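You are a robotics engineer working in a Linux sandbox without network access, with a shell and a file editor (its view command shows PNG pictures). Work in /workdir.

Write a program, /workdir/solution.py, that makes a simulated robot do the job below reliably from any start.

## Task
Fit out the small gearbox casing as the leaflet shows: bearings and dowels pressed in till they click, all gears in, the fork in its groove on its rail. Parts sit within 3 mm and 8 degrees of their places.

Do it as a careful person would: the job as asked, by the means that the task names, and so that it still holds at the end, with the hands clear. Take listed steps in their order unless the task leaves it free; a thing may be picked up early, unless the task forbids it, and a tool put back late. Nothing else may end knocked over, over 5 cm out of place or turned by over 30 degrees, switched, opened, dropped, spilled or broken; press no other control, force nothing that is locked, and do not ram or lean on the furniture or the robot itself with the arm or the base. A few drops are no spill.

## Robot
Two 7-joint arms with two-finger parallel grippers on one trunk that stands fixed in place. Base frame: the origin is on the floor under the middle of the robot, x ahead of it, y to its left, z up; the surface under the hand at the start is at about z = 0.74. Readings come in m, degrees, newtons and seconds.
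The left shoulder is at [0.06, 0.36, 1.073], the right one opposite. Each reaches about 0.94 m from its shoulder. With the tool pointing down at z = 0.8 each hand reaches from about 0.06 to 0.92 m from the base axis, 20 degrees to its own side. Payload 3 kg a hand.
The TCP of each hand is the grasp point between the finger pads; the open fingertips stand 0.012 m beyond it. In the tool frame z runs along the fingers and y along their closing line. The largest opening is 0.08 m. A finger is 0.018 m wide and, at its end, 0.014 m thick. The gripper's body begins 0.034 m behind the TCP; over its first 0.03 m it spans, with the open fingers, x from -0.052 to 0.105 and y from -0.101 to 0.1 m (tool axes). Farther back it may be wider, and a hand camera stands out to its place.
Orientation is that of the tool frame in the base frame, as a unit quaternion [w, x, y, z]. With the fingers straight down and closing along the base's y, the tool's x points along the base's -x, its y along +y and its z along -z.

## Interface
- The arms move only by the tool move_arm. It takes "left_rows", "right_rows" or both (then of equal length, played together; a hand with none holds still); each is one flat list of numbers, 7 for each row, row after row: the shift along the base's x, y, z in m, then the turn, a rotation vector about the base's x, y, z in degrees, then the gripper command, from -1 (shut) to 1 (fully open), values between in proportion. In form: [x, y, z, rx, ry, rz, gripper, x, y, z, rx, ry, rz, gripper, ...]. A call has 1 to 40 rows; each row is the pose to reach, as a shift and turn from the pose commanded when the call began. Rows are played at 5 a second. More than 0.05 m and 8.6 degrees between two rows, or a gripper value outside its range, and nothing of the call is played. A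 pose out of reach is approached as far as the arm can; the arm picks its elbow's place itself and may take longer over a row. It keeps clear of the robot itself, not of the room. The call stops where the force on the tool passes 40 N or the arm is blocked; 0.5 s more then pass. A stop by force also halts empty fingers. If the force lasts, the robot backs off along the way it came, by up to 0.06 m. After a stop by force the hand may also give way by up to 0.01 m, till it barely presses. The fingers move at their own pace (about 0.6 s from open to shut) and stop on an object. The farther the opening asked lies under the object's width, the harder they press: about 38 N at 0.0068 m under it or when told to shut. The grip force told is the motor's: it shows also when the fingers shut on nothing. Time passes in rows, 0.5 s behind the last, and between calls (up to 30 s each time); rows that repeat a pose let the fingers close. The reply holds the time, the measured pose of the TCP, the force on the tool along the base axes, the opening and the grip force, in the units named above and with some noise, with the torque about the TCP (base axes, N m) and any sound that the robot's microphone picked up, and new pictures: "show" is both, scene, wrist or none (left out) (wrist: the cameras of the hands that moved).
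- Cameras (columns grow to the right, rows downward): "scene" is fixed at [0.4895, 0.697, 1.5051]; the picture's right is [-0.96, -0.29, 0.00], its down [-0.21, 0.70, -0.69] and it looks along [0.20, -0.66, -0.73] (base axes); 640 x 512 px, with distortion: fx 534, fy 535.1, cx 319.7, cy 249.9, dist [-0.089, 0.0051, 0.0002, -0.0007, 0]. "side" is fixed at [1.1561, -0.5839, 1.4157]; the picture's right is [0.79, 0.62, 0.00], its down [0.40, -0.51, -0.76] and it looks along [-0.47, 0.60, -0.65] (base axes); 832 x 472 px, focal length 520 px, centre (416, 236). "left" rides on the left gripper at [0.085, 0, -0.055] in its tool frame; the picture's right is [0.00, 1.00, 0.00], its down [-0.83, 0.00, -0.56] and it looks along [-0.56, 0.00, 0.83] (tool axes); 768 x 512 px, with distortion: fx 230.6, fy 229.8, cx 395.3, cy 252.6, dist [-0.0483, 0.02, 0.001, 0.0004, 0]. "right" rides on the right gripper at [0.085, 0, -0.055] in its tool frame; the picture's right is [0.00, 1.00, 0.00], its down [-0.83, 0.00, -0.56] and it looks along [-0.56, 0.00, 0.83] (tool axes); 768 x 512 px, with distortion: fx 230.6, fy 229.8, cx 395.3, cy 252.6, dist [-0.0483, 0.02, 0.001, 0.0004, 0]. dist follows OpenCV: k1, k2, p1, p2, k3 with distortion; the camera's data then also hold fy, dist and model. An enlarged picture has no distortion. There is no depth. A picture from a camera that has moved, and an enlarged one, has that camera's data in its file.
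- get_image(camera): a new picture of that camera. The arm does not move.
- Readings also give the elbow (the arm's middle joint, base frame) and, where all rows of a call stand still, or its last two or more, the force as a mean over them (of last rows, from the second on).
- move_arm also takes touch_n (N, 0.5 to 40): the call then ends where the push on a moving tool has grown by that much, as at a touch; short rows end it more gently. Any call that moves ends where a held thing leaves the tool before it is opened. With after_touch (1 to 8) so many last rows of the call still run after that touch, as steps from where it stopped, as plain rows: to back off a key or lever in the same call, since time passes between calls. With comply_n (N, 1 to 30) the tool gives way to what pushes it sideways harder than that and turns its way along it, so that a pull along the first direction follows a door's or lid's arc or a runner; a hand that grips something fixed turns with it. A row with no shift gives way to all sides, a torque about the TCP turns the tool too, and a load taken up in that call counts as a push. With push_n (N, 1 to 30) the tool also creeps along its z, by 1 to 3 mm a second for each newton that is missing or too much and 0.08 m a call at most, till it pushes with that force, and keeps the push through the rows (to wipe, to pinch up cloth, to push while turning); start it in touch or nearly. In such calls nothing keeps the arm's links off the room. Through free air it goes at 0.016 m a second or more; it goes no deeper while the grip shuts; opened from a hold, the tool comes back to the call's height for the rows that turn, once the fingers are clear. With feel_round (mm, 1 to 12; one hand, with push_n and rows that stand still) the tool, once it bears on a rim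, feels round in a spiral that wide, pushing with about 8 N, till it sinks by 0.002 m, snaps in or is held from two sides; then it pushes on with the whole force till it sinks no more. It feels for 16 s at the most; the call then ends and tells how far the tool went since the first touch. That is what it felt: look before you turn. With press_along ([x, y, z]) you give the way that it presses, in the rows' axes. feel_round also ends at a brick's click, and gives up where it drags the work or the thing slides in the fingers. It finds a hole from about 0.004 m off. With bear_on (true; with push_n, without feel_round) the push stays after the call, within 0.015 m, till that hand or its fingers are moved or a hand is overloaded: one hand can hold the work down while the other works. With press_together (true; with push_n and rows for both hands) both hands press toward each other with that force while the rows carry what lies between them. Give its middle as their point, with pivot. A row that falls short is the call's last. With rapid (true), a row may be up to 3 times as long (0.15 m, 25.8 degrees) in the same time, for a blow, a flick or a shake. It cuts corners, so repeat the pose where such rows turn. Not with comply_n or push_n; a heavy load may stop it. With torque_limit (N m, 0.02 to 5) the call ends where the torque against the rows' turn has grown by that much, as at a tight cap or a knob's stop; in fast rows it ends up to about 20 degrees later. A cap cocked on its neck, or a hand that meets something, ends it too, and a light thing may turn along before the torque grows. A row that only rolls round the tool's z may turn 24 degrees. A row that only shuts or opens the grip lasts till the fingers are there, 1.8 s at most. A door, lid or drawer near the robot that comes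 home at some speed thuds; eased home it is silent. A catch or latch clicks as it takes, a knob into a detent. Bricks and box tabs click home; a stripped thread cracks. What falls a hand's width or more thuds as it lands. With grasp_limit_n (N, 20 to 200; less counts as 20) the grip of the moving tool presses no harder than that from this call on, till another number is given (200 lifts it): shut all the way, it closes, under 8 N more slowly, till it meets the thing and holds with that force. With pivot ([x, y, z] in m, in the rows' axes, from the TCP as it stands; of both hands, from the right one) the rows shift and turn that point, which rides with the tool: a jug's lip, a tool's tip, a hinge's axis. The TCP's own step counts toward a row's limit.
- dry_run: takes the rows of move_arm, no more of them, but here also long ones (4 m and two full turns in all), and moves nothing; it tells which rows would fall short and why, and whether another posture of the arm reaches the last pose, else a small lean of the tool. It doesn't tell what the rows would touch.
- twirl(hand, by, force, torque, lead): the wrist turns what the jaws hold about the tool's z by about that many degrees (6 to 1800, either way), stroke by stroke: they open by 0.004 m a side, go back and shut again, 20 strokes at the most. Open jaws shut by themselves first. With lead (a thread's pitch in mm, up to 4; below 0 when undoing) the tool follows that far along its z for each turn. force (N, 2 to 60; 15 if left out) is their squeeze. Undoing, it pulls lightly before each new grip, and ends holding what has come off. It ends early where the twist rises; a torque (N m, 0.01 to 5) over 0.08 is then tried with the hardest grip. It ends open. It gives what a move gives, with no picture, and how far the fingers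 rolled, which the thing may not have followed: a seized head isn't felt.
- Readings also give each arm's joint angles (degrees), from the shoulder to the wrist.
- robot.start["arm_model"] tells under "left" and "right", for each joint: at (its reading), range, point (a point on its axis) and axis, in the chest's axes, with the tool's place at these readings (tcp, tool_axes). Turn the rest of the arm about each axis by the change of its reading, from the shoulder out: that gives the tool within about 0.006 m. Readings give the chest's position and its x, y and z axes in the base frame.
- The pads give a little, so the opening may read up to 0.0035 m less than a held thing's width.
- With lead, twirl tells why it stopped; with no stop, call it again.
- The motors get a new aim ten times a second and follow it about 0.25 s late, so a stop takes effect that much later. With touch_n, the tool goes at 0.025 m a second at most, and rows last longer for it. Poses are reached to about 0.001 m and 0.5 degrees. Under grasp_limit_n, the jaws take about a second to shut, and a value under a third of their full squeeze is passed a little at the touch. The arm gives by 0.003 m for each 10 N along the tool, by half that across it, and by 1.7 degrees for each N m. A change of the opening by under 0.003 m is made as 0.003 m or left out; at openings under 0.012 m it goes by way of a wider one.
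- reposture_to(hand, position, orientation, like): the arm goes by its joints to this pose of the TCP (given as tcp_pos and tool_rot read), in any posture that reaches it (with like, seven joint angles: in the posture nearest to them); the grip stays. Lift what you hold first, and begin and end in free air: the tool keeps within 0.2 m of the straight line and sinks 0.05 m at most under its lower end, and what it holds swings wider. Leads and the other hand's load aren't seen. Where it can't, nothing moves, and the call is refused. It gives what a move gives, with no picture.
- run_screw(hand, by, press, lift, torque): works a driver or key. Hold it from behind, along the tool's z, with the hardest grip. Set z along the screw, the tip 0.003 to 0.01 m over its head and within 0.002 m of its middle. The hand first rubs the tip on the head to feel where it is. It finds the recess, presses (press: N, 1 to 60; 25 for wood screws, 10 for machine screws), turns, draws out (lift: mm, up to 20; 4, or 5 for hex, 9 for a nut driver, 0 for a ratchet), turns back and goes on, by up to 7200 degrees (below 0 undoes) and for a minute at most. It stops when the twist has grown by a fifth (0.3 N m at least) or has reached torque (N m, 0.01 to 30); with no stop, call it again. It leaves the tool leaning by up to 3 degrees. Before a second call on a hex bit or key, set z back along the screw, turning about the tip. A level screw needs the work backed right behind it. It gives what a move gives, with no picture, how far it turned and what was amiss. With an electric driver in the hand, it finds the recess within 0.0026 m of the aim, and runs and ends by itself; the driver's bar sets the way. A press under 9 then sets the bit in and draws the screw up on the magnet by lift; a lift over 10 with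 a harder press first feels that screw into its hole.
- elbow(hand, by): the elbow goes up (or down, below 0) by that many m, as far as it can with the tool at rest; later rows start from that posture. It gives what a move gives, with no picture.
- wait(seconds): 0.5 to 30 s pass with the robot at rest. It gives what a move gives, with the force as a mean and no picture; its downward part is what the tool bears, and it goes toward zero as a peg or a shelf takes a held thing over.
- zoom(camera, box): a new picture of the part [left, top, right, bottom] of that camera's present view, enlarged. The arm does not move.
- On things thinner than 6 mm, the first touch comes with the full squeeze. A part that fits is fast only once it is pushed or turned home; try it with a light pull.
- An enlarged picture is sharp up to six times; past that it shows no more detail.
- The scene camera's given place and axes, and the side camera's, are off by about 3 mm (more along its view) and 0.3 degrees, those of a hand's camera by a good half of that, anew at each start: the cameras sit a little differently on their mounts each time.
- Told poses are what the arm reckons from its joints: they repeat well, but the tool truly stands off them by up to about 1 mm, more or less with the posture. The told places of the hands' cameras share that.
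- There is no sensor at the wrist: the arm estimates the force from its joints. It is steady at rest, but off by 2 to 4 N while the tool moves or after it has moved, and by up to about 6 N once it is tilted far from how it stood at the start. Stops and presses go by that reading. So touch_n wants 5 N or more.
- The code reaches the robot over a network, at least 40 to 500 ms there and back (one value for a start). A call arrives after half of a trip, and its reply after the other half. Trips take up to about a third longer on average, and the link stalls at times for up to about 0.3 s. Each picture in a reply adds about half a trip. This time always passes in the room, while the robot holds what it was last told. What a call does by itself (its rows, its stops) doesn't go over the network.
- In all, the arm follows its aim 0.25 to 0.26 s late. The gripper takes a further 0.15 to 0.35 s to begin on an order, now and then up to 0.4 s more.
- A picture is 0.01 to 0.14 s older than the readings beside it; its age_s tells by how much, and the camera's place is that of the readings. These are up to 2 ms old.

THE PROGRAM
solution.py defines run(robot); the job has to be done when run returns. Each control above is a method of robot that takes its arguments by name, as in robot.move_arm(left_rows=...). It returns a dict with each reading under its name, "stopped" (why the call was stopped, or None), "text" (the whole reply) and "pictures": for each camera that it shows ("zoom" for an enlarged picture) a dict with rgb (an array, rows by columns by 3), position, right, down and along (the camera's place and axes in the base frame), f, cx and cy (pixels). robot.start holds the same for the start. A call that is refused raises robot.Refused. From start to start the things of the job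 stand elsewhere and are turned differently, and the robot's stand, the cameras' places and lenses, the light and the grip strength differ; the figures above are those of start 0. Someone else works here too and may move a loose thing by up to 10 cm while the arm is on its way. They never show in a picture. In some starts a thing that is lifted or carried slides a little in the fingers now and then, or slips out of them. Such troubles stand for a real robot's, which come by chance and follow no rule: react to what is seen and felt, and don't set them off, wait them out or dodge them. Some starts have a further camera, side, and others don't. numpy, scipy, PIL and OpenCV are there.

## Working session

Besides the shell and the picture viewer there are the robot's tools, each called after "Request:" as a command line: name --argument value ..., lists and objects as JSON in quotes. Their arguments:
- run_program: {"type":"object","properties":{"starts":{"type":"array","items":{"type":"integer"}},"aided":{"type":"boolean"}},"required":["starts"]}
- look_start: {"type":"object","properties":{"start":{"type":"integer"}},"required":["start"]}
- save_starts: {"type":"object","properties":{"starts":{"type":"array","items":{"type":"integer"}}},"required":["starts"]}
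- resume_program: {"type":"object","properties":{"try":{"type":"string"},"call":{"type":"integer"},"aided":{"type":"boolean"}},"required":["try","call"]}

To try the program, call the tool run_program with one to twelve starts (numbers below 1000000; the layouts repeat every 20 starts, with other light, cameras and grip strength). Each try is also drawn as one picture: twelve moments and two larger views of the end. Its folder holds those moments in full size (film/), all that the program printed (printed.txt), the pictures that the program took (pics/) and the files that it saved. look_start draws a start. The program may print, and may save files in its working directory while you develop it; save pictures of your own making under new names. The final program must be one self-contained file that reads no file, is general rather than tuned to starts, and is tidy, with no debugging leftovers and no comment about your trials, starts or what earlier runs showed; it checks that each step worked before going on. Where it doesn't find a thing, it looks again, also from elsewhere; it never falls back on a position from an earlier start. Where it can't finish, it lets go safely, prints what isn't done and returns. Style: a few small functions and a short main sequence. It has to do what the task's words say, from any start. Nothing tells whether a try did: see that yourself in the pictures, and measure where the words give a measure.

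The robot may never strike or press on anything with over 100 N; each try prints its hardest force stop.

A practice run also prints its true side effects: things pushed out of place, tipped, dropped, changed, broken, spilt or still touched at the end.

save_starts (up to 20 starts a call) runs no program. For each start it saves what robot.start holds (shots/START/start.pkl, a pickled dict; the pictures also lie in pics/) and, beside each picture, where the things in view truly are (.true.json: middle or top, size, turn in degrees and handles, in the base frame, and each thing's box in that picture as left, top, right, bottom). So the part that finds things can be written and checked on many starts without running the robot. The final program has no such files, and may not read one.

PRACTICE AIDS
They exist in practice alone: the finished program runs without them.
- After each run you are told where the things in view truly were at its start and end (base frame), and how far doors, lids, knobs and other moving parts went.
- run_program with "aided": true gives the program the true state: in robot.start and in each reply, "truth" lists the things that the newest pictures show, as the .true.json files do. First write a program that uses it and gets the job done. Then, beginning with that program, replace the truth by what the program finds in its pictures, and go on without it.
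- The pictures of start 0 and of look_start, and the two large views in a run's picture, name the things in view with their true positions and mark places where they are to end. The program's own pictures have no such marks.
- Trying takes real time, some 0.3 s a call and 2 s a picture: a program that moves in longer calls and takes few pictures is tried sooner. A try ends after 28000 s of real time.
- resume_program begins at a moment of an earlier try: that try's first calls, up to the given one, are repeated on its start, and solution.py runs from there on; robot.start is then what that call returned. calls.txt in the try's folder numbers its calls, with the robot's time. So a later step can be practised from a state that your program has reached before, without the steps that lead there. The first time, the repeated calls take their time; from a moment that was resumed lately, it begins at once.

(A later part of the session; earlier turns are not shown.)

```bash
cd /workdir; cat src/c_detect.py src/d_arm.py src/e_plan.py
```

```text
def find_casing(view):
    """The casing's pose from its grey outline and then its edges, and how well the picture bears it out."""
    cells = np.mgrid[-380:381:2, -380:381:2]
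    middle = view.ground_point(np.array(view.rgb.shape[1::-1]) / 2, TABLE_Z + 50)
    plane = middle + np.stack([*cells, 0 * cells[0]], -1)
    grey = view.sample(view.colours()['grey'], plane) * view.shows(plane)
    patch = np.stack([*np.mgrid[-150:151:2, -150:151:2], np.zeros((151, 151))], -1)
    tries = []
    for yaw in range(-180, 180, 5):
        local = patch @ turn(yaw * UP)
        template = (2.0 * in_casing(local, 3) - in_casing(local, 25)).astype(np.float32)
        _, score, _, (j, i) = cv2.minMaxLoc(cv2.matchTemplate(grey, template, cv2.TM_CCORR))
        tries.append((score, yaw, plane[i + 75, j + 75] - 50 * UP))
    results = []
    for _, yaw, pos in sorted(tries, key=lambda t: -t[0])[:5]:
        pose = Pose(pos, turn(yaw * UP))
        pose = pose.shifted(view.sweep(view.visible(CASING, pose), 10))
        results.append(fit([view], CASING, pose, (6, 6, 3, 0.2, 0.2, 4), reaches=(3, 2, 1.4, 1, 0.7)))
    return max(results, key=by_quality)


class Part:
    """A part where it was seen; a score near 1 is as good a match as is usual for its kind."""

    def __init__(self, kind, pose, score=1.0):
        self.kind, self.pose, self.score = kind, pose, score

    @property
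    def middle(self):
        return self.pose(self.kind.core.mean(0))

    def covers(self, other, eye):
        """Whether this part stands in the same place of a picture as the other."""
        pts = other.pose(other.kind.core)
        behind = self.pose.inv()(pts + 150 * unit(pts - eye))
        return self.kind.shape.hides(behind, self.pose.inv()(eye)).mean() > 0.4


class Finder:
    """Looks for loose parts in a picture laid flat on the bench: spots by colour, poses by edge direction, a fit."""

    CELL, SPAN, LEAST = 1.2, 14, 0.65

    def __init__(self, view, casing, around, radius):
        self.view, self.casing, self.around, self.radius = view, casing, around, radius
        self.colours, half = view.colours(), int((radius + 70) / self.CELL)
        self.corner = np.array([*(around[:2] - half * self.CELL), casing.pos[2] + 20])
        rows, columns = np.mgrid[:2 * half, :2 * half]
        plane = self.corner + self.CELL * np.dstack([rows, columns, 0 * rows])
        shown = view.shows(plane).astype(np.float32)
        log = view.sample(view.blurred(0.7 * self.CELL * view.scale(around)), plane)
        gx, gy = cv2.Sobel(log, -1, 0, 1, scale=0.25), cv2.Sobel(log, -1, 1, 0, scale=0.25)
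        slopes = shown * [contrast(gx * np.cos(a) + gy * np.sin(a), 0) for a in np.arange(8) * np.pi / 8]
        self.busy = (slopes / (slopes + 0.25)).max(0)
        layers = [cv2.GaussianBlur(cv2.dilate(self.busy * (s / (slopes.max(0) + 1e-6)) ** 4, np.ones((2, 2))),
                                   (0, 0), 0.7, borderType=cv2.BORDER_REPLICATE) for s in slopes]
        self.masks = {name: shown * view.sample(mask, plane) for name, mask in self.colours.items()}
        layers = np.concatenate([layers - 0.5 * np.mean(layers, 0), list(self.masks.values())]).astype(np.float32)
        padded = np.pad(layers, ((0, 0), (self.SPAN, self.SPAN), (self.SPAN, self.SPAN)))
        self.windows = np.lib.stride_tricks.sliding_window_view(padded, (2 * self.SPAN + 1,) * 2, (1, 2))

    def at_height(self, pts, z):
        """The points at that height that lie on the same lines of sight."""
        eye = self.view.eye
        return eye + (pts - eye) * (z - eye[2]) / np.minimum(pts[..., 2:] - eye[2], -1)

    def cells(self, pts):
        return (self.at_height(pts, self.corner[2]) - self.corner)[..., :2] / self.CELL

    def windows_at(self, layer, pts):
        return self.windows[(layer, *np.clip(np.rint(self.cells(pts)).astype(int), 0, len(self.busy) - 1).T)]

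    def spots(self, colour):
        """The middles of coloured patches with edges in them, large ones first."""
        mask = self.masks[colour] * np.clip(cv2.GaussianBlur(self.busy, (0, 0), 8) / 0.15, 0, 1) ** 2
        spots = []
        for sigma, least in ((20, 0.3), (11, 0.13), (6, 0.25), (2.5, 0.3)):
            level = cv2.GaussianBlur(mask, (0, 0), sigma)
            for cell in np.argwhere((level == cv2.dilate(level, np.ones((15, 15)))) & (level > least)):
                spot = self.corner + self.CELL * np.append(cell, 0)
                if apart(spot, self.around) < self.radius + 20 and all(
                        np.linalg.norm(spot - other) > 9 for other in spots):
                    spots.append(spot)
        return spots

    def levels(self, spot, relief):
        """The heights that a part seen at the spot may rest on; with a relief, also what is in line behind it."""
        levels = set(np.round(ground(self.casing, spot + 18 * circle(1, 0)[::4, :3]), 1))
        if relief:
            sight = self.at_height(spot, self.casing.pos[2] + np.c_[np.arange(100, 0, -1)])
            behind = sight[relief.gaps(Pose(), sight, 1) < 0][:1, 2]
            levels.update(z for z in behind if z > max(levels) + 6)
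        return levels

    def guesses(self, kind, tilt, spot, levels):
        """The resting poses with that tilt that put the part's coloured core on the spot."""
        core = kind.core.mean(0)
        reach = kind.rim[0] if kind is FORK else abs(np.sin(np.radians(tilt))) * (kind.shape.height / 2 + 14)
        count = max(8, int(reach)) if reach else 1
        for yaw in np.arange(count) * (180 if kind.two_way and tilt == 90 else 360) / count:
            rot = turn(yaw * UP) @ turn((0, tilt, 0))
            rise = (rot @ core)[2] - (kind.shape.skin @ rot[2]).min()
            for level in levels:
                yield Pose(self.at_height(spot, level + rise) - rot @ core, rot)

    def match(self, kind, pose):
        """Slides a guess over the picture; returns its best score and pose."""
        core = pose(kind.core)
        filled = self.windows_at(8 + list(self.masks).index(kind.colour), core).mean(0) / kind.fill
        edges = self.view.visible(kind.shape, pose) if filled.max() > 0.7 else []
        if len(edges) < 20:
            return 0, pose
        along = self.cells(edges[:, :3] + edges[:, 3:6]) - self.cells(edges[:, :3])
        layer = np.round(np.arctan2(along[:, 0], -along[:, 1]) / np.pi * 8).astype(int) % 8
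        weight = (np.sqrt(edges[:, 6]) * np.linalg.norm(along, axis=1)).astype(np.float32)
        score = np.tensordot(weight / weight.sum(), self.windows_at(layer, edges[:, :3]), 1) * np.minimum(filled, 1)
        shift = self.CELL * np.append(np.subtract(np.unravel_index(score.argmax(), score.shape), self.SPAN), 0)
        middle = core.mean(0)
        pose = pose.shifted(self.at_height(self.at_height(middle, self.corner[2]) + shift, middle[2]) - middle)
        skin = pose(kind.shape.skin[::3])
        rests = abs((skin[:, 2] - ground(self.casing, skin)).min()) < 4
        return score.max() * (1 if rests else 0.9), pose

    def confirm(self, kind, pose):
        """Fits a pose and scores it by its colour and its edges, with those of each direction counting alike."""
        view, spread, screens = self.view, [3] * 3 + [300 / kind.size] * 3, [(Blocks, self.casing)]
        pose, quality = fit([view], kind.shape, pose, spread, screens=screens, reaches=(1.8, 1.2, 0.8, 0.8))
        edges = view.visible(kind.shape, pose, screens)
        if quality < 0.5 * kind.usual or len(edges) < 15:
            return Part(kind, pose, 0)
        across, off, clear = view.find_edges(edges, 0.8)
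        agree = clear / (1 + (off * edges[:, 6] / max(0.4, 0.7 / view.scale(pose.pos))) ** 2)
        weight = edges[:, 6] * view.lengths(edges)
        group = np.rint(np.arctan2(*view.axes[:2] @ across.T) / np.pi * 4).astype(int) % 4
        even = np.mean(np.bincount(group, agree * weight, 4) / (np.bincount(group, weight, 4) + 0.5))
        filled = view.sample(self.colours[kind.colour], pose(kind.core)[None]).mean()
        return Part(kind, pose, min(quality, 1.25 * even) / kind.usual * min(filled / kind.fill, 1))

    def evidence(self, part):
        """How much of the picture a part explains."""
        length = self.view.lengths(self.view.visible(part.kind.shape, part.pose)).sum()
        return (min(part.score, 1.05) - 0.55) * length ** 0.6

    def on_casing(self, spot):
        """Whether the casing itself shows at that spot."""
        rim, foot, eye = self.casing.inv()([*self.at_height(spot, self.casing.pos[2] + np.c_[[55, 25]]), self.view.eye])
        return in_casing(rim, 4) or in_casing(foot) or CASING.hides(foot[None], eye)[0]

    def again(self, hints):
        """The parts that are looked for just where they were or may be."""
        return [self.confirm(hint.kind, self.match(hint.kind, hint.pose)[1]) for hint in hints
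                if self.view.shows(hint.middle)]

    def search(self, kinds, known, relief=None):
        """Candidates of those kinds besides the known parts.

        With a relief they may have fallen, and lie any way up on whatever it holds.
        """
        found = []
        for colour in sorted({kind.colour for kind in kinds}):
            for spot in self.spots(colour):
                probe = Part(DOWEL, Pose(spot - DOWEL.core.mean(0)))
                if any(part.covers(probe, self.view.eye) for part in known + found if part.score > 0.95):
                    continue
                if colour == 'grey' and not relief and self.on_casing(spot):
                    continue
                levels = self.levels(spot, relief)
                for kind in (k for k in kinds if k.colour == colour):
                    best = [max((self.match(kind, pose) for pose in self.guesses(kind, tilt, spot, levels)),
                                key=lambda match: match[0]) for tilt in kind.tilts + kind.odd_tilts * bool(relief)]
                    least = max(0.15, 0.8 * max(score for score, _ in best))
                    found += [self.confirm(kind, pose) for score, pose in best if score > least]
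        return [part for part in found if not relief or relief.has_room(part)]

    def choose(self, found, fitted):
        """The candidates that best explain the picture and are seen whole."""
        view, kept = self.view, []
        for part in sorted((p for p in found if p.score > self.LEAST), key=self.evidence, reverse=True):
            if not any(other.covers(part, view.eye) or part.covers(other, view.eye) for other in kept) and not any(
                    other.covers(part, view.eye) for other in fitted):
                kept.append(part)
        return [part for part in kept if view.shows(part.pose(part.kind.shape.skin)).all()
                and apart(part.middle, self.around) < self.radius and on_bench(self.casing.inv()(part.middle))]


DOWN = np.diag([-1.0, 1, -1])
ZOOM_WIDE, ZOOM_FINGERS = (175, 28, 615, 321), (245, 250, 545, 450)
PLAIN_POSTURE = [-18, -40, 0, 162, 0, 58, -18]
JOINT_MARGINS = [(35, 25, 35, 60, 35, 35, 35), (35, 25, 35, 12, 35, 35, 35)]
# Edges of a fully open finger's pad, in the tool frame, and their dark sides.
PAD_EDGES = [((8.25, 49.75, 7.68), (8.34, 49.71, -4.73), -1), ((7.12, 48.39, -5.64), (-8.31, 48.32, -5.69), -1),
             ((-9.4, 47.31, -5.32), (-9.06, 40.38, -5.28), -1), ((8.2, 47.74, 10.01), (8.13, 39.44, 9.81), 1)]


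def tool_rot(coords):
    """The tool's axes from the last three of: x, y, z, lean about x and y, and yaw."""
    coords = np.asarray(coords, float)
    return turn(coords[..., 3:] * (1, 1, 0)) @ turn(coords[..., 5:] * UP) @ DOWN


class Ear:
    """Tells whether a press fit has clicked home, and how many have popped loose without clicking again."""

    def __init__(self):
        self.clicked, self.loosened = False, 0

    def listen(self, reply):
        for sound in re.findall('snap|click|pop', ' '.join(re.findall('heard:.*', reply['text']))):
            self.clicked = sound != 'pop'
            self.loosened = max(0, self.loosened + (-1 if self.clicked else 1))


class Arm:
    """One arm: its readings, motions, camera, and how comfortably it reaches a pose."""

    def __init__(self, robot, side, ear):
        self.robot, self.side, self.sign, self.ear = robot, side, 1 if side == 'left' else -1, ear
        model = robot.start['arm_model'][side]
        chest = Pose(1000 * np.array(robot.start['chest position']), np.transpose(robot.start['chest axes']))
        self.joints = list(zip(np.array(model['axis']) @ chest.rot.T, chest(1000 * np.array(model['point']))))
        self.zero, self.limits = np.array(model['at']), np.array(model['range']).T
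        self.home = chest * Pose(1000 * np.array(model['tcp']), np.transpose(model['tool_axes']))
        self.shoulder = self.joints[0][1]
        self.rest = Pose(self.shoulder + (300, 100 * self.sign, -50), DOWN)
        self.lens = robot.get_image(camera=side)['pictures'][side]
        self.biases = [View(self.lens).tool.pos - 1000 * np.array(robot.start[side + '_tcp_pos'])]
        self.eye_fix, self.opening, self.plan, self.shunned = np.zeros(3), 80.0, None, []
        self.read(robot.start)

    def read(self, reply, aim=None):
        """Takes in the readings. They are coarser than the arm's moves, so an aim that they bear out is kept."""
        own = {name.removeprefix(self.side + '_'): value for name, value in reply.items()}
        self.told, self.angles, self.force = 1000 * np.array(own['tcp_pos']), own['joint angles'], own['ft_force']
        self.width, self.squeeze = 1000 * own['grip_width'], own['grasp_force']
        self.pose = Pose(self.told + np.median(self.biases[-9:], 0),
                         Rotation.from_quat(np.roll(own['tool_rot'], -1)).as_matrix())
        if aim and np.linalg.norm(aim.pos - self.pose.pos) < 1 and not reply['stopped']:
            self.pose.pos = aim.pos
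        if aim and aim.angle_to(self.pose) < 1.3:
            self.pose.rot = aim.rot
        if aim and 'out of reach' in reply['text']:
            self.shunned.append(aim)
        self.ear.listen(reply)
        self.reply = reply  #D

    def coords(self, pose):
        """Position, lean and yaw of a tool pose, with the yaw counted within the wrist's range."""
        across = np.cross(-UP, pose.axis)
        lean = unit(across) * np.degrees(np.arctan2(np.linalg.norm(across), -pose.axis[2]))
        yaw = Pose(rot=turn(-lean) @ pose.rot @ DOWN).yaw
        middle = self.middle_yaw(pose.pos)
        return np.array([*pose.pos, *lean[:2], middle + (yaw - middle + 180) % 360 - 180])

    def middle_yaw(self, pos):
        out = pos - self.shoulder
        return np.degrees(np.arctan2(out[..., 1], out[..., 0])) - 45 * self.sign

    def forward(self, angles):
        """The TCP, the tool's axes and the Jacobian for each row of joint angles."""
        rot, pos, axes, points = np.tile(np.eye(3), (len(angles), 1, 1)), np.zeros(3), [], []
        for (axis, point), angle in zip(self.joints, (angles - self.zero).T):
            axes.append(rot @ axis)
            points.append(rot @ point + pos)
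< truncated lines 266-278 >
...se], goals)))
        angles = np.zeros((len(last), 7)) + (self.angles if angles is None else angles)
        up, across = (c + np.outer(np.maximum(height - c[:, 2], 0), np.eye(6)[2]) for c in (first, last))
        legs = (first, up, 4), (up, across, 19), (across, last, 5), (last, last, 3)
        nearness = []
        for aims in np.concatenate([np.linspace(*leg)[1:] for leg in legs]):
            tcp, rot, jacobian = self.forward(angles)
            twist = Rotation.from_matrix(tool_rot(aims) @ rot.swapaxes(1, 2)).as_rotvec()
            error = np.c_[(aims[:, :3] - tcp) / 300, twist]
            square = jacobian @ jacobian.swapaxes(1, 2) + 0.001 * np.eye(6)
            step = jacobian.swapaxes(1, 2) @ np.linalg.solve(square, error[..., None])
            angles = np.clip(angles + np.degrees(step[..., 0]), *self.limits)
            nearness.append(1 - (np.abs(angles[:, None] - self.limits) / JOINT_MARGINS).min((1, 2)))
        wound = np.abs(last[:, 5] - self.middle_yaw(last[:, :3])) / 35 - 3.9
        flipping = np.clip(np.abs(angles[:, 4]) / 45 - 1, 0, 2) * (angles[:, 5] < 25)
        strain = 6 * np.clip(np.max([nearness[-1], 2 * np.max(nearness[3:], 0) - 1, wound], 0), 0, 2) ** 3
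        strain += 2 * flipping + 300 * np.clip(np.linalg.norm(error, axis=1) - 0.005, 0, 1)
        for pose in self.shunned:
            strain += np.linalg.norm((last - self.coords(pose)) / (90, 90, 90, 15, 15, 45), axis=1) < 1
        return strain, angles

    def effort(self, pose):
        """A small cost for the way to a pose."""
        change = self.coords(pose) - self.coords(self.pose)
        return np.linalg.norm(change[:3]) / 1500 + np.linalg.norm(change[3:]) / 400

    def way(self, start, end, step):
        """The poses after start up to end, at most a step and 7 degrees apart."""
        first, change = self.coords(start), self.coords(end) - self.coords(start)
        count = int(np.ceil(max(np.linalg.norm(change[:3]) / step, np.linalg.norm(change[3:]) / 7, 1)))
        return [Pose(c[:3], tool_rot(c)) for c in first + np.outer(np.arange(1, count + 1) / count, change)]

    def play(self, poses, **options):
        """Plays one row for each pose; tells whether it ran to the end."""
        rows = [[*(p.pos - self.pose.pos) / 1000, *Rotation.from_matrix(p.rot @ self.pose.rot.T).as_rotvec(degrees=True),
                 np.clip(self.opening / 40 - 1, -1, 1)] for p in poses]
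        reply = self.robot.move_arm(**{self.side + '_rows': np.ravel(rows).tolist()}, **options)
        self.read(reply, poses[-1])
        log_play(self, poses, options)  #D
        return not reply['stopped']

    def move(self, *stops, step=40, **options):
        """Goes through these poses and comes to rest; tells whether nothing stopped it."""
        poses = [p for start, end in zip((self.pose, *stops), stops) for p in self.way(start, end, step)] + [stops[-1]]
        return all(self.play(poses[i:i + 18], **options) for i in range(0, len(poses), 18))

    def at(self, pose, slack):
        return np.linalg.norm(pose.pos - self.pose.pos) < slack and self.pose.angle_to(pose) < slack

    def go(self, *stops, step=40):
        """Goes through these poses and takes out what error is left at the last."""
        if not self.move(*stops, step=step):
            raise Trouble('the hand was stopped on its way')
        if not self.at(stops[-1], 1) and not (self.move(stops[-1], step=10) and self.at(stops[-1], 4)):
            raise Trouble('the hand did not get where it was to go')

    def twisted(self):
        return abs(self.angles[2]) > 60

    def untwist(self):
        """Takes up a plain posture at the rest pose, if there is a way to it."""
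        orientation = np.roll(Rotation.from_matrix(self.rest.rot).as_quat(), 1).tolist()
        with contextlib.suppress(self.robot.Refused):
            self.read(self.robot.reposture_to(hand=self.side, position=(self.rest.pos / 1000).tolist(),
                                              orientation=orientation, like=PLAIN_POSTURE))
        note('untwisted', self.side, self.angles)  #D

    def lower(self, pose, step=2, touch=12):
        """Goes slowly till it is there or meets something; tells whether it got there."""
        free = self.force
        for _ in range(4):
            before = self.pose
            if self.move(pose, step=step, touch_n=touch) or self.at(before, 1.5) or self.let_slip():
                break
            if np.linalg.norm(np.subtract(self.force, free)) > 8:
                break
        return self.at(pose, 1.5)

    def push_down(self, force, rows=10, wiggle=0):
        """Presses down with that force, while the tool goes round a circle of that radius."""
        ring = [self.pose.shifted(wiggle * turn(a * UP)[0]) for a in np.linspace(0, 360, rows - 2)]
        self.play(ring + [self.pose] * 2, push_n=float(force), press_along=[0, 0, -1])

    def let_slip(self):
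        return self.plan is not None and self.width < 3

    def set_opening(self, opening):
        """Opens or shuts the fingers and waits till they are there."""
        self.opening = opening
        for _ in range(3):
            self.play([self.pose] * 2)
            if abs(self.width - opening) < 2.5 or opening == 0 and self.squeeze > 15:
                break

    def picture(self, box):
        reply = self.robot.zoom(camera=self.side, box=[float(v) for v in box])
        self.ear.listen(reply)
        view = View(reply['pictures']['zoom'], self.eye_fix)
        self.pose = view.tool
        self.biases.append(view.tool.pos - self.told)
        return view

    def look(self, pts, margin=8):
        """An enlarged picture that takes in these points."""
        seen = (self.pose.inv()(pts) - CAMERA_AT) @ CAMERA_AXES.T
        depth = np.maximum(seen[:, 2:], 10)
        uv = (self.lens['cx'], self.lens['cy']) + self.lens['f'] * seen[:, :2] / depth
        pad, size = self.lens['f'] * margin / depth.mean(), np.array(self.lens['rgb'].shape[1::-1])
        half = np.array([1.5, 1]) * np.clip(((np.ptp(uv, axis=0) / 2 + pad) / (1.5, 1)).max(), 43, 170)
        middle = np.clip((uv.min(0) + uv.max(0)) / 2, half, size - half)
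        return self.picture((*(middle - half), *(middle + half)))

    def calibrate(self):
        """Finds how the camera sits from where it sees the open fingers; tells whether it saw them well."""
        self.eye_fix = np.zeros(3)
        view = self.picture(ZOOM_FINGERS)
        pads = [placed(np.vstack([line(np.multiply(a, (1, k, 1)), np.multiply(b, (1, k, 1)), 1, k * dark, step=1.2)
                                  for a, b, dark in PAD_EDGES]), view.tool) for k in (1, -1)]
        sights = [unit(pad[:, :3].mean(0) - view.eye) for pad in pads]
        shift = np.linalg.lstsq(np.vstack([np.eye(3) - np.outer(s, s) for s in sights]),
                                np.hstack([view.sweep(pad, 6) for pad in pads]), rcond=None)[0]
        for reach in (0.6, 0.4, 0.3, 0.3):
            across, off, clear = view.find_edges(placed(np.vstack(pads), Pose(shift)), reach)
            weight = clear / (1 + (2 * off / reach) ** 2)
            shift += np.linalg.lstsq(across * weight[:, None], off * weight, rcond=None)[0]
        self.eye_fix = -shift @ view.tool.rot
        note('calib', self.side, self.eye_fix, [w.mean() for w in np.split(weight, 2)])  #D
        return min(w.mean() for w in np.split(weight, 2)) > 0.45


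class Relief:
    """The height of everything on the bench, on a millimetre grid in the casing's frame."""

    CORNER, SIZE = np.array([-450, -800]), (900, 1600)

    def __init__(self, casing, parts, target=None):
        self.frame = casing.inv()
        bare = np.zeros(self.SIZE, np.float32)
        for x0, x1, y0, y1, top in FIXTURES:
            (i0, j0), (i1, j1) = self.cells((x0, y0)), self.cells((x1, y1))
            bare[i0:i1 + 1, j0:j1 + 1] = top
        wall = [self.cells(WALL)[:, ::-1].astype(np.int32)]
        cv2.polylines(cv2.fillPoly(bare, wall, 27), wall, True, 55.7, 9)
        for r, _, top, _, x, y in sorted(CASING.solids.tolist(), key=lambda solid: solid[2]):
            cv2.circle(bare, self.cells((x, y))[::-1].tolist(), round(r), top, -1)
        others = self.with_parts(bare, [part for part in parts if part is not target])
        likely, nearest = LEAFLET[:2]
        self.maps = {1: self.widened(self.with_parts(others, [target] if target else []), 1, likely),
                     3: self.widened(others, 3, nearest), 8: self.widened(others, 8, nearest)}

    def cells(self, pts):
        return np.clip(np.rint(np.asarray(pts)[..., :2] - self.CORNER).astype(int), 0, np.subtract(self.SIZE, 1))

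    def with_parts(self, heights, parts):
        heights = heights.copy()
        for part in parts:
            pts = (self.frame * part.pose)(part.kind.cloud)
            np.maximum.at(heights, tuple(self.cells(pts).T), pts[:, 2])
        return heights

    def widened(self, heights, margin, leaflet_foot):
        heights = cv2.dilate(heights, cv2.getStructuringElement(cv2.MORPH_ELLIPSE, (2 * margin + 1,) * 2))
        y0, y1, lean, top = LEAFLET[2:]
        slope = np.minimum((np.arange(self.SIZE[0]) + self.CORNER[0] - leaflet_foot) / lean, top)
        band = heights[:, y0 - self.CORNER[1]:y1 - self.CORNER[1]]
        np.maximum(band, slope[:, None], out=band)
        return heights

    def gaps(self, pose, pts, margin):
        """How far these points, placed at that pose, stand above what lies within the margin around them."""
        pts = (self.frame * pose)(pts)
        return pts[:, 2] - self.maps[margin][tuple(self.cells(pts).T)]

    def gap(self, pose, pts, margin):
        return float(self.gaps(pose, pts, margin).min())

    def has_room(self, part):
        """Whether a part could be at its pose without lying deep in something else."""
        return np.mean(self.gaps(part.pose, part.kind.cloud, 1) < -8) < 0.2

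    def crowding(self, tool, opening):
        """A cost that grows as the hand comes near things beside it."""
        return sum(weight * np.clip(-self.gap(tool, hand_points(opening), margin) / 4, 0, 1)
                   for margin, weight in ((1, 30), (3, 1.2), (8, 0.4)))

    def free_spot(self, near):
        """The place on the board closest to a point where the fingers have room on all sides."""
        x0, x1, y0, y1, top = FIXTURES[0]
        spots = np.array([(x, y, top) for x in spaced(x0 + 25, x1 - 25, 10) for y in spaced(y0 + 25, y1 - 25, 10)])
        for spot in sorted(self.frame.inv()(spots), key=lambda spot: np.linalg.norm(spot - near)):
            if self.gap(Pose(spot), disc(32, 0.1, 6, filled=True), 8) > 0:
                return spot
        raise Trouble('there is no free place on the board')


TIP_GAP, FINGER_PLAY, FORK_RUN = 0.7, 6, 28


class Plan(NamedTuple):
    """How a part gets to a seat: the tool's pose at the pick, the part in the tool, and the part in the casing."""

    cost: float
    arm: Arm
    kind: Kind
    pick: Pose
    hold: Pose
    seat: Seat
    home: Pose


def flipped(kind, pose):
    return pose * Pose(kind.shape.height * UP, turn((180, 0, 0)))


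def grips(part):
    """Part poses and tool poses that pinch the part across its axis, with the tool's pitch against that axis."""
    kind, poses = part.kind, [part.pose]
    if kind is not FORK and part.pose.tilt > 3:
        poses = [Pose(part.pose.pos, turn(np.degrees(np.arctan2(*part.pose.axis[1::-1])) * UP) @ turn((0, part.pose.tilt, 0)))]
    if kind.two_way:
        poses.append(flipped(kind, poses[0]))
    for pose in poses:
        pitches = [p for p in range(-85, 86, 5) if abs(p) < max(pose.tilt + 5, 21) and (p % 10 == 0 or abs(p) > 50)]
        for pitch in pitches:
            for spin in range(0, 360, 15):
                tool = pose * Pose(kind.grip * UP, turn(spin * UP) @ turn((0, pitch, 0)) @ DOWN)
                if tool.tilt > 139 and abs(tool.rot[2, 1]) < 0.25:
                    yield pose, tool, pitch


def contact(kind, hold):
    """The length of the part's side that the pads bear on when they hold it so."""
    x, _, z = hold(np.outer(np.arange(1, kind.shape.height, 0.5), UP)).T
    return 0.5 * np.count_nonzero((np.abs(x) < 8) & (z > -5) & (z < 11.5))


def pinches(relief, part):
    """The ways to pinch a part where it lies: cost, tool pose, the part in the tool, and a name for that hold."""
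    kind, opening = part.kind, part.kind.width + FINGER_PLAY
    for number, (pose, tool, pitch) in enumerate(grips(part)):
        tool = tool.raised(max(0, TIP_GAP - relief.gap(tool, hand_points(opening), 1)))
        hold = tool.inv() * pose
        if contact(kind, hold) >= 2.5:
            lean = (180 - tool.tilt) / 40
            cost = 4 / contact(kind, hold) + relief.crowding(tool, opening) + lean + 0.6 * lean ** 2
            hidden_prongs = max(0, -hold.rot[0, 0]) if kind is FORK else 0
            yield cost + 10 * tool.rot[2, 1] ** 2 + hidden_prongs, tool, hold, number if kind is FORK else pitch


def picks(arm, options):
    """The arm's best pinch for each hold: cost, tool pose, the part in the tool, and the joint angles."""
    best = {}
    for (cost, tool, hold, name), strain, angles in zip(options, *arm.rehearse([option[1] for option in options])):
        cost += strain + arm.effort(tool)
        if cost < best.get(name, (8,))[0]:
            best[name] = cost, tool, hold, angles
    return best.values()


def shortfall(relief, tool, kind):
    """How far above the pose that has the part home the fingers must let go."""
    return max(0.5, TIP_GAP - relief.gap(tool, hand_points(kind.width + FINGER_PLAY), 1))


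def places(relief, casing, seat, hold):
    """The cost and the part's pose in the casing for each turn at which a part held so can go into its seat."""
    for spin in [0] if seat.kind is FORK else range(0, 360, 15):
        home = seat.pose * Pose(rot=turn(spin * UP))
        tool = casing * home * hold.inv()
        short = shortfall(relief, tool, seat.kind)
        if seat.mouth - seat.foot - short > np.clip(seat.kind.shape.height / 5, 2.5, 5):
            crowding = relief.crowding(tool.raised(short), seat.kind.width + FINGER_PLAY)
            yield short / 15 + crowding + 0.6 * ((180 - tool.tilt) / 45) ** 2, home


def plans(arms, options, relief, casing, seats):
    """All workable ways to take a part by one of these pinches to one of these seats."""
    for arm in arms if options else ():
        ways = [(Plan(cost + more, arm, seat.kind, pick, hold, seat, home), pick, casing * home * hold.inv(), angles)
                for cost, pick, hold, angles in picks(arm, options)
                for seat in seats for more, home in places(relief, casing, seat, hold)]
        if ways:
            own, starts, goals, angles = zip(*ways)
            for plan, goal, strain in zip(own, goals, arm.rehearse(goals, starts=starts, angles=angles)[0]):
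                if strain < 6:
                    yield plan._replace(cost=plan.cost + strain + plan.pick.angle_to(goal) / 800)
```

```bash
cd /workdir; cat src/f_bench.py
```

```text
SIGHT = unit(CAMERA_AXES[2] - 0.33 * CAMERA_AXES[1])
SURVEY = [(-45, y, 12) for y in range(-380, 480, 170)]


def levelled(pose, pivot):
    """The pose without its tilt; the pivot, a point of its own frame, stays where it is."""
    rot = turn(pose.yaw * UP)
    return Pose(pose(pivot) - rot @ pivot, rot)


def at_rest(kind, pose):
    """The pose made exactly upright or lying where it is nearly so."""
    middle = kind.core.mean(0)
    for tilt in (0, 90):
        if abs(pose.tilt - tilt) < 110 / kind.size:
            rot = turn(unit(np.cross(UP, pose.axis)) * (tilt - pose.tilt)) @ pose.rot
            return Pose(pose(middle) - rot @ middle, rot)
    return None


class Bench:
    """What is known of the casing and the parts, and the moving and looking that keep it up to date."""

    def __init__(self, robot):
        self.ear = Ear()
        self.arms = [Arm(robot, side, self.ear) for side in ('left', 'right')]
        self.casing, self.loose, self.filled, self.drops, self.doubted = None, [], [], [], []
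        self.sides, self.refused = itertools.cycle((90, -90, 180, 0)), robot.Refused

    def part_in(self, seat):
        return Part(seat.kind, self.casing * seat.pose)

    @property
    def fitted(self):
        return [self.part_in(seat) for seat in self.filled]

    def relief(self, target=None):
        return Relief(self.casing, self.loose + self.fitted, target)

    def screens(self, arm, but=None):
        """What may stand between the arm's camera and a thing."""
        return [(hand_screen(round(arm.width)), arm.pose), (CASING, self.casing), (Blocks, self.casing)] + [
            (part.kind.shape, part.pose) for part in self.loose + self.fitted
            if part is not but and apart(part.middle, arm.pose.pos) < 160]

    def travel(self, arm, goal, load=None):
        """Brings an arm to a pose over everything in between; the other arm stands back first."""
        for other in self.arms:
            if other is not arm and goal is not arm.rest and not other.at(other.rest, 10):
                self.travel(other, other.rest)
        stops = [goal]
        if self.casing:
            relief, pts = self.relief(), hand_points(round(max(arm.width, arm.opening)))
            pts = pts if load is None else np.vstack([pts, load])
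            least = max(p.pos[2] - relief.gap(p, pts, 8) for p in [arm.pose] + arm.way(arm.pose, goal, 15)) + 18
            extra = np.arange(0, 200, 30)
            height = least + extra[np.argmin(arm.rehearse([goal] * len(extra), least + extra)[0] + extra / 150)]
            corners = [p.raised(height - p.pos[2]) for p in (arm.pose, goal) if p.pos[2] < height - 2]
            stops = [p for p in corners for _ in range(2)] + stops
        arm.go(*stops, step=40 if load is None else 30)

    def go_to_best(self, options, arms=None, opening=80, lift=0, target=None):
        """Brings the arm that suits over the cheapest of these costs and tool poses; gives the arm and that pose."""
        for arm in self.arms:
            if arm.twisted():
                self.travel(arm, arm.rest)
                arm.untwist()
        relief, (costs, tools) = self.relief(target), zip(*options)
        costs = np.add(costs, [relief.crowding(tool, opening) for tool in tools])
        totals = [(cost + arm.effort(tool) + 1.5 * (arm not in (arms or self.arms)), arm, tool) for arm in self.arms
                  for cost, tool in zip(costs + arm.rehearse(tools)[0], tools)]
        total, arm, tool = min(totals, key=lambda t: t[0])
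        if total > 10:
            raise Trouble('the place is out of reach')
        arm.opening = opening
        self.travel(arm, tool.raised(lift))
        return arm, tool

    def view_of(self, target, distance, yaw=0, arms=None):
        """Looks at a point from that far off, with the hand at about that yaw."""
        options = []
        for more in range(-180, 180, 30):
            for pitch in (0, -15):
                rot = turn((yaw + more) * UP) @ turn((0, pitch, 0)) @ DOWN
                options.append((abs(more) / 60 - pitch / 20, Pose(target - rot @ (CAMERA_AT + distance * SIGHT), rot)))
        arm, _ = self.go_to_best(options, arms)
        return arm, arm.picture(ZOOM_WIDE)

    def start(self):
        """Calibrates the cameras, finds the casing and surveys the parts."""
        for arm in self.arms:
            for shift in ((0, 0, 0), (-60, 0, 0), (-40, -120 * arm.sign, 30), (100, -60 * arm.sign, 0), (0, 0, 0)):
                if arm.calibrate():
                    break
                self.travel(arm, arm.rest.shifted(shift))
        self.find_casing()
        for spot in SURVEY:
            self.inspect(self.casing(spot), 300, 210)
        kinds = [seat.kind for seat in JOB]
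        self.search(lambda: all(len(self.noted(kind, 0.8)) >= kinds.count(kind) for kind in kinds), rounds=1)

    def find_casing(self):
        for arm, x, y in ((0, 535, 0), (1, 535, -150), (0, 535, 200), (1, 650, -100), (0, 400, 100)):
            self.travel(self.arms[arm], Pose((x, y, TABLE_Z + 350), DOWN))
            pose, quality = find_casing(self.arms[arm].picture(ZOOM_WIDE))
            note('casing', pose.pos, pose.yaw, quality)  #D
            if quality > 0.4:
                self.casing = levelled(pose, 50 * UP)
                _, view = self.view_of(self.casing(45 * UP), 190)
                if self.refit_casing(view, 50 * UP, [(CASING, self.casing)], slack=2):
                    return
        raise Trouble('the casing was not found')

    def refit_casing(self, view, pivot, screens, slack=1):
        """Places the casing anew from a picture, truest at the pivot; tells whether the picture bore it out."""
        def fit_from(x, y, yaw_spread=2):
            reaches = (1.8 * slack, 1.2 * slack, 0.7 * slack, 0.4 * slack, 0.3)
            return fit([view], CASING, self.casing.shifted((x, y, 0)), (2, 2, 1.5, 0.25, 0.25, yaw_spread),
                       Pose(self.casing(pivot)), screens, reaches)

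        pose, quality = fit_from(0, 0, 0.5)
        if quality < 0.35:
            moved = max(itertools.starmap(fit_from, itertools.product(range(-6, 7, 3), repeat=2)), key=by_quality)
            note('refit wide', quality, moved[1])  #D
            pose, quality = moved if moved[1] > 1.25 * quality else (pose, quality)
        note('refit', pose(pivot) - self.casing(pivot), pose.yaw, pose.tilt, quality)  #D
        show('casing', view, CASING, pose, screens)  #D
        if quality > 0.25:
            self.casing = levelled(pose, pivot)
        return quality > 0.25

    def look_at_casing(self, arm, seat):
        """Measures the casing around a seat from where the hand stands."""
        near = CASING.edges[np.linalg.norm(CASING.edges[:, :3] - seat.entry, axis=1) < 110, :3]
        if len(near):
            view = arm.look(self.casing(near), margin=4)
            held = [(arm.plan.kind.shape, arm.pose * arm.plan.hold)] if arm.plan else []
            self.refit_casing(view, seat.entry, self.screens(arm) + held)

    def parts_in(self, view, target, radius):
        """The loose parts around a point of a picture. Only kinds that are not all accounted for are searched for."""
        finder, fitted = Finder(view, self.casing, target, radius), self.fitted
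        wanted = [seat.kind for seat in JOB if seat not in self.filled]
        stood = [self.part_in(hole) for hole in HOLES]
        found = finder.again(hint for hint in self.loose + stood if hint.kind in wanted)
        sure = [p.kind for p in found + [p for p in self.loose if not view.shows(p.middle)] if p.score > 0.85]
        missing = {kind for kind in wanted if sure.count(kind) < wanted.count(kind)}
        fallen = {drop.kind for drop in self.drops} & missing
        found += finder.search(missing - fallen, fitted + found)
        if fallen:
            found += finder.search(fallen, fitted + found, Relief(self.casing, fitted))
        for part in found:
            part.score -= 0.1 * sum(p.kind is part.kind and apart(p.middle, part.middle) < 8 for p in self.doubted)
        return finder.choose(found, fitted)

    def inspect(self, target, distance, radius, yaw=0, arms=None):
        """Looks for loose parts around a point and notes them; gives the arm, the picture and the parts seen."""
        arm, view = self.view_of(target, distance, yaw, arms)
        seen = self.parts_in(view, target, radius)
        for part in self.loose:
            if distance < 250 and apart(part.middle, target) < 90:
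                part.score -= 0.2
        for part in seen:
            same = [old for old in self.loose if part.covers(old, view.eye) or old.covers(part, view.eye)]
            if distance < 250 or all(old.score < part.score for old in same):
                self.loose = [old for old in self.loose if old not in same] + [part]
        self.loose = [part for part in self.loose if part.score > 0.55]
        show_parts(self, view, seen)  #D
        return arm, view, seen

    def noted(self, kind, least=0.55):
        """The sightings of a kind, those first that are clear and near where one has fallen."""
        falls = [drop.middle for drop in self.drops[-1:] if drop.kind is kind]
        return sorted((p for p in self.loose if p.kind is kind and p.score > least),
                      key=lambda p: sum(min(apart(p.middle, fall) / 600, 0.3) for fall in falls) - p.score)

    def doubt(self, part):
        """Counts it against a sighting that it did not stand a closer test."""
        part.score = min(part.score, 1) - 0.2
        self.doubted.append(part)

    def search(self, enough, rounds=3):
        """Looks where something fell and then all over the bench, from other sides, till there is enough."""
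        spots = [(drop.middle * (1, 1, 0) + (TABLE_Z + 20) * UP, yaw) for drop in self.drops[-1:] for yaw in (0, 90, -90)]
        for yaw, shift in ((180, (-10, 85, 0)), (0, (110, 0, 0)), (90, (-100, 40, 0)))[:rounds]:
            spots += [(self.casing(np.add(spot, shift)), yaw) for spot in SURVEY]
        for spot, yaw in spots:
            if not enough():
                with contextlib.suppress(Trouble):
                    self.inspect(spot, 260, 210, yaw)

    def locate(self, seat):
        """Finds a part for that seat and makes sure of it from close by; gives the arm, its picture and the part."""
        for attempt in range(6):
            self.search(lambda: self.noted(seat.kind, 0.55 if attempt else 0.8), rounds=3 if attempt else 0)
            for noted in self.noted(seat.kind)[:1]:
                ends = np.array([noted.middle, self.casing(seat.pose.pos)])
                nearer = min(self.arms, key=lambda arm: np.linalg.norm(ends - arm.shoulder, axis=1).max())
                with contextlib.suppress(Trouble):
                    arm, view, seen = self.inspect(noted.middle, 190, 140, next(self.sides) if attempt else 0, [nearer])
                    for part in seen:
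                        if part.kind is seat.kind and np.linalg.norm(part.middle - noted.middle) < 25:
                            return arm, view, part
                self.doubt(noted)
        self.doubted = []
        raise Trouble(f'no {seat.kind.name} was found')

    def look_close(self, arm, part, earlier):
        """Measures a part from where the hand stands, together with earlier pictures; gives the new picture."""
        kind = part.kind
        view, screens = arm.look(part.pose(kind.shape.skin)), self.screens(arm, part)

        def fit_from(about_x, about_y, reach=6):
            lean = turn(np.array([about_x, about_y, 0]) * 300 / kind.size)
            start = Pose(part.middle, lean) * Pose(-part.middle) * part.pose
            start = start.shifted(view.sweep(view.visible(kind.shape, start, screens), reach))
            return fit([view], kind.shape, start, [2 * reach / 3] * 3 + [4] * 3, screens=screens)

        def borne_out(result):
            return result[1] + sum(fit([other], kind.shape, result[0], [0.3] * 6, screens=screens[1:], reaches=(0.8,))[1]
                                   for other in earlier)

        pose, quality = fit_from(0, 0, 3)
        if quality < 0.7 * kind.usual:
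            leant = itertools.starmap(fit_from, itertools.product(range(-2, 3), repeat=2))
            note('close wide', quality / kind.usual)  #D
            pose, quality = max([(pose, quality), *leant], key=borne_out)
        note('close', kind.name, quality / kind.usual, pose(kind.core.mean(0)) - part.middle, pose.tilt)  #D
        show('close', view, kind.shape, pose, screens)  #D
        if quality < 0.6 * kind.usual:
            self.doubt(part)
            raise Trouble(f'the {kind.name} is no longer where it was seen')
        views = [*earlier, view]
        pose, _ = fit(views, kind.shape, pose, (2, 2, 2, 4, 4, 4), screens=screens[1:])
        if at_rest(kind, pose):
            pose, _ = fit(views, kind.shape, at_rest(kind, pose), (1, 1, 1, 0.02, 0.02, 3), screens=screens[1:])
        part.pose = pose
        compare('part', self, arm, kind, pose)  #D
        return view
```

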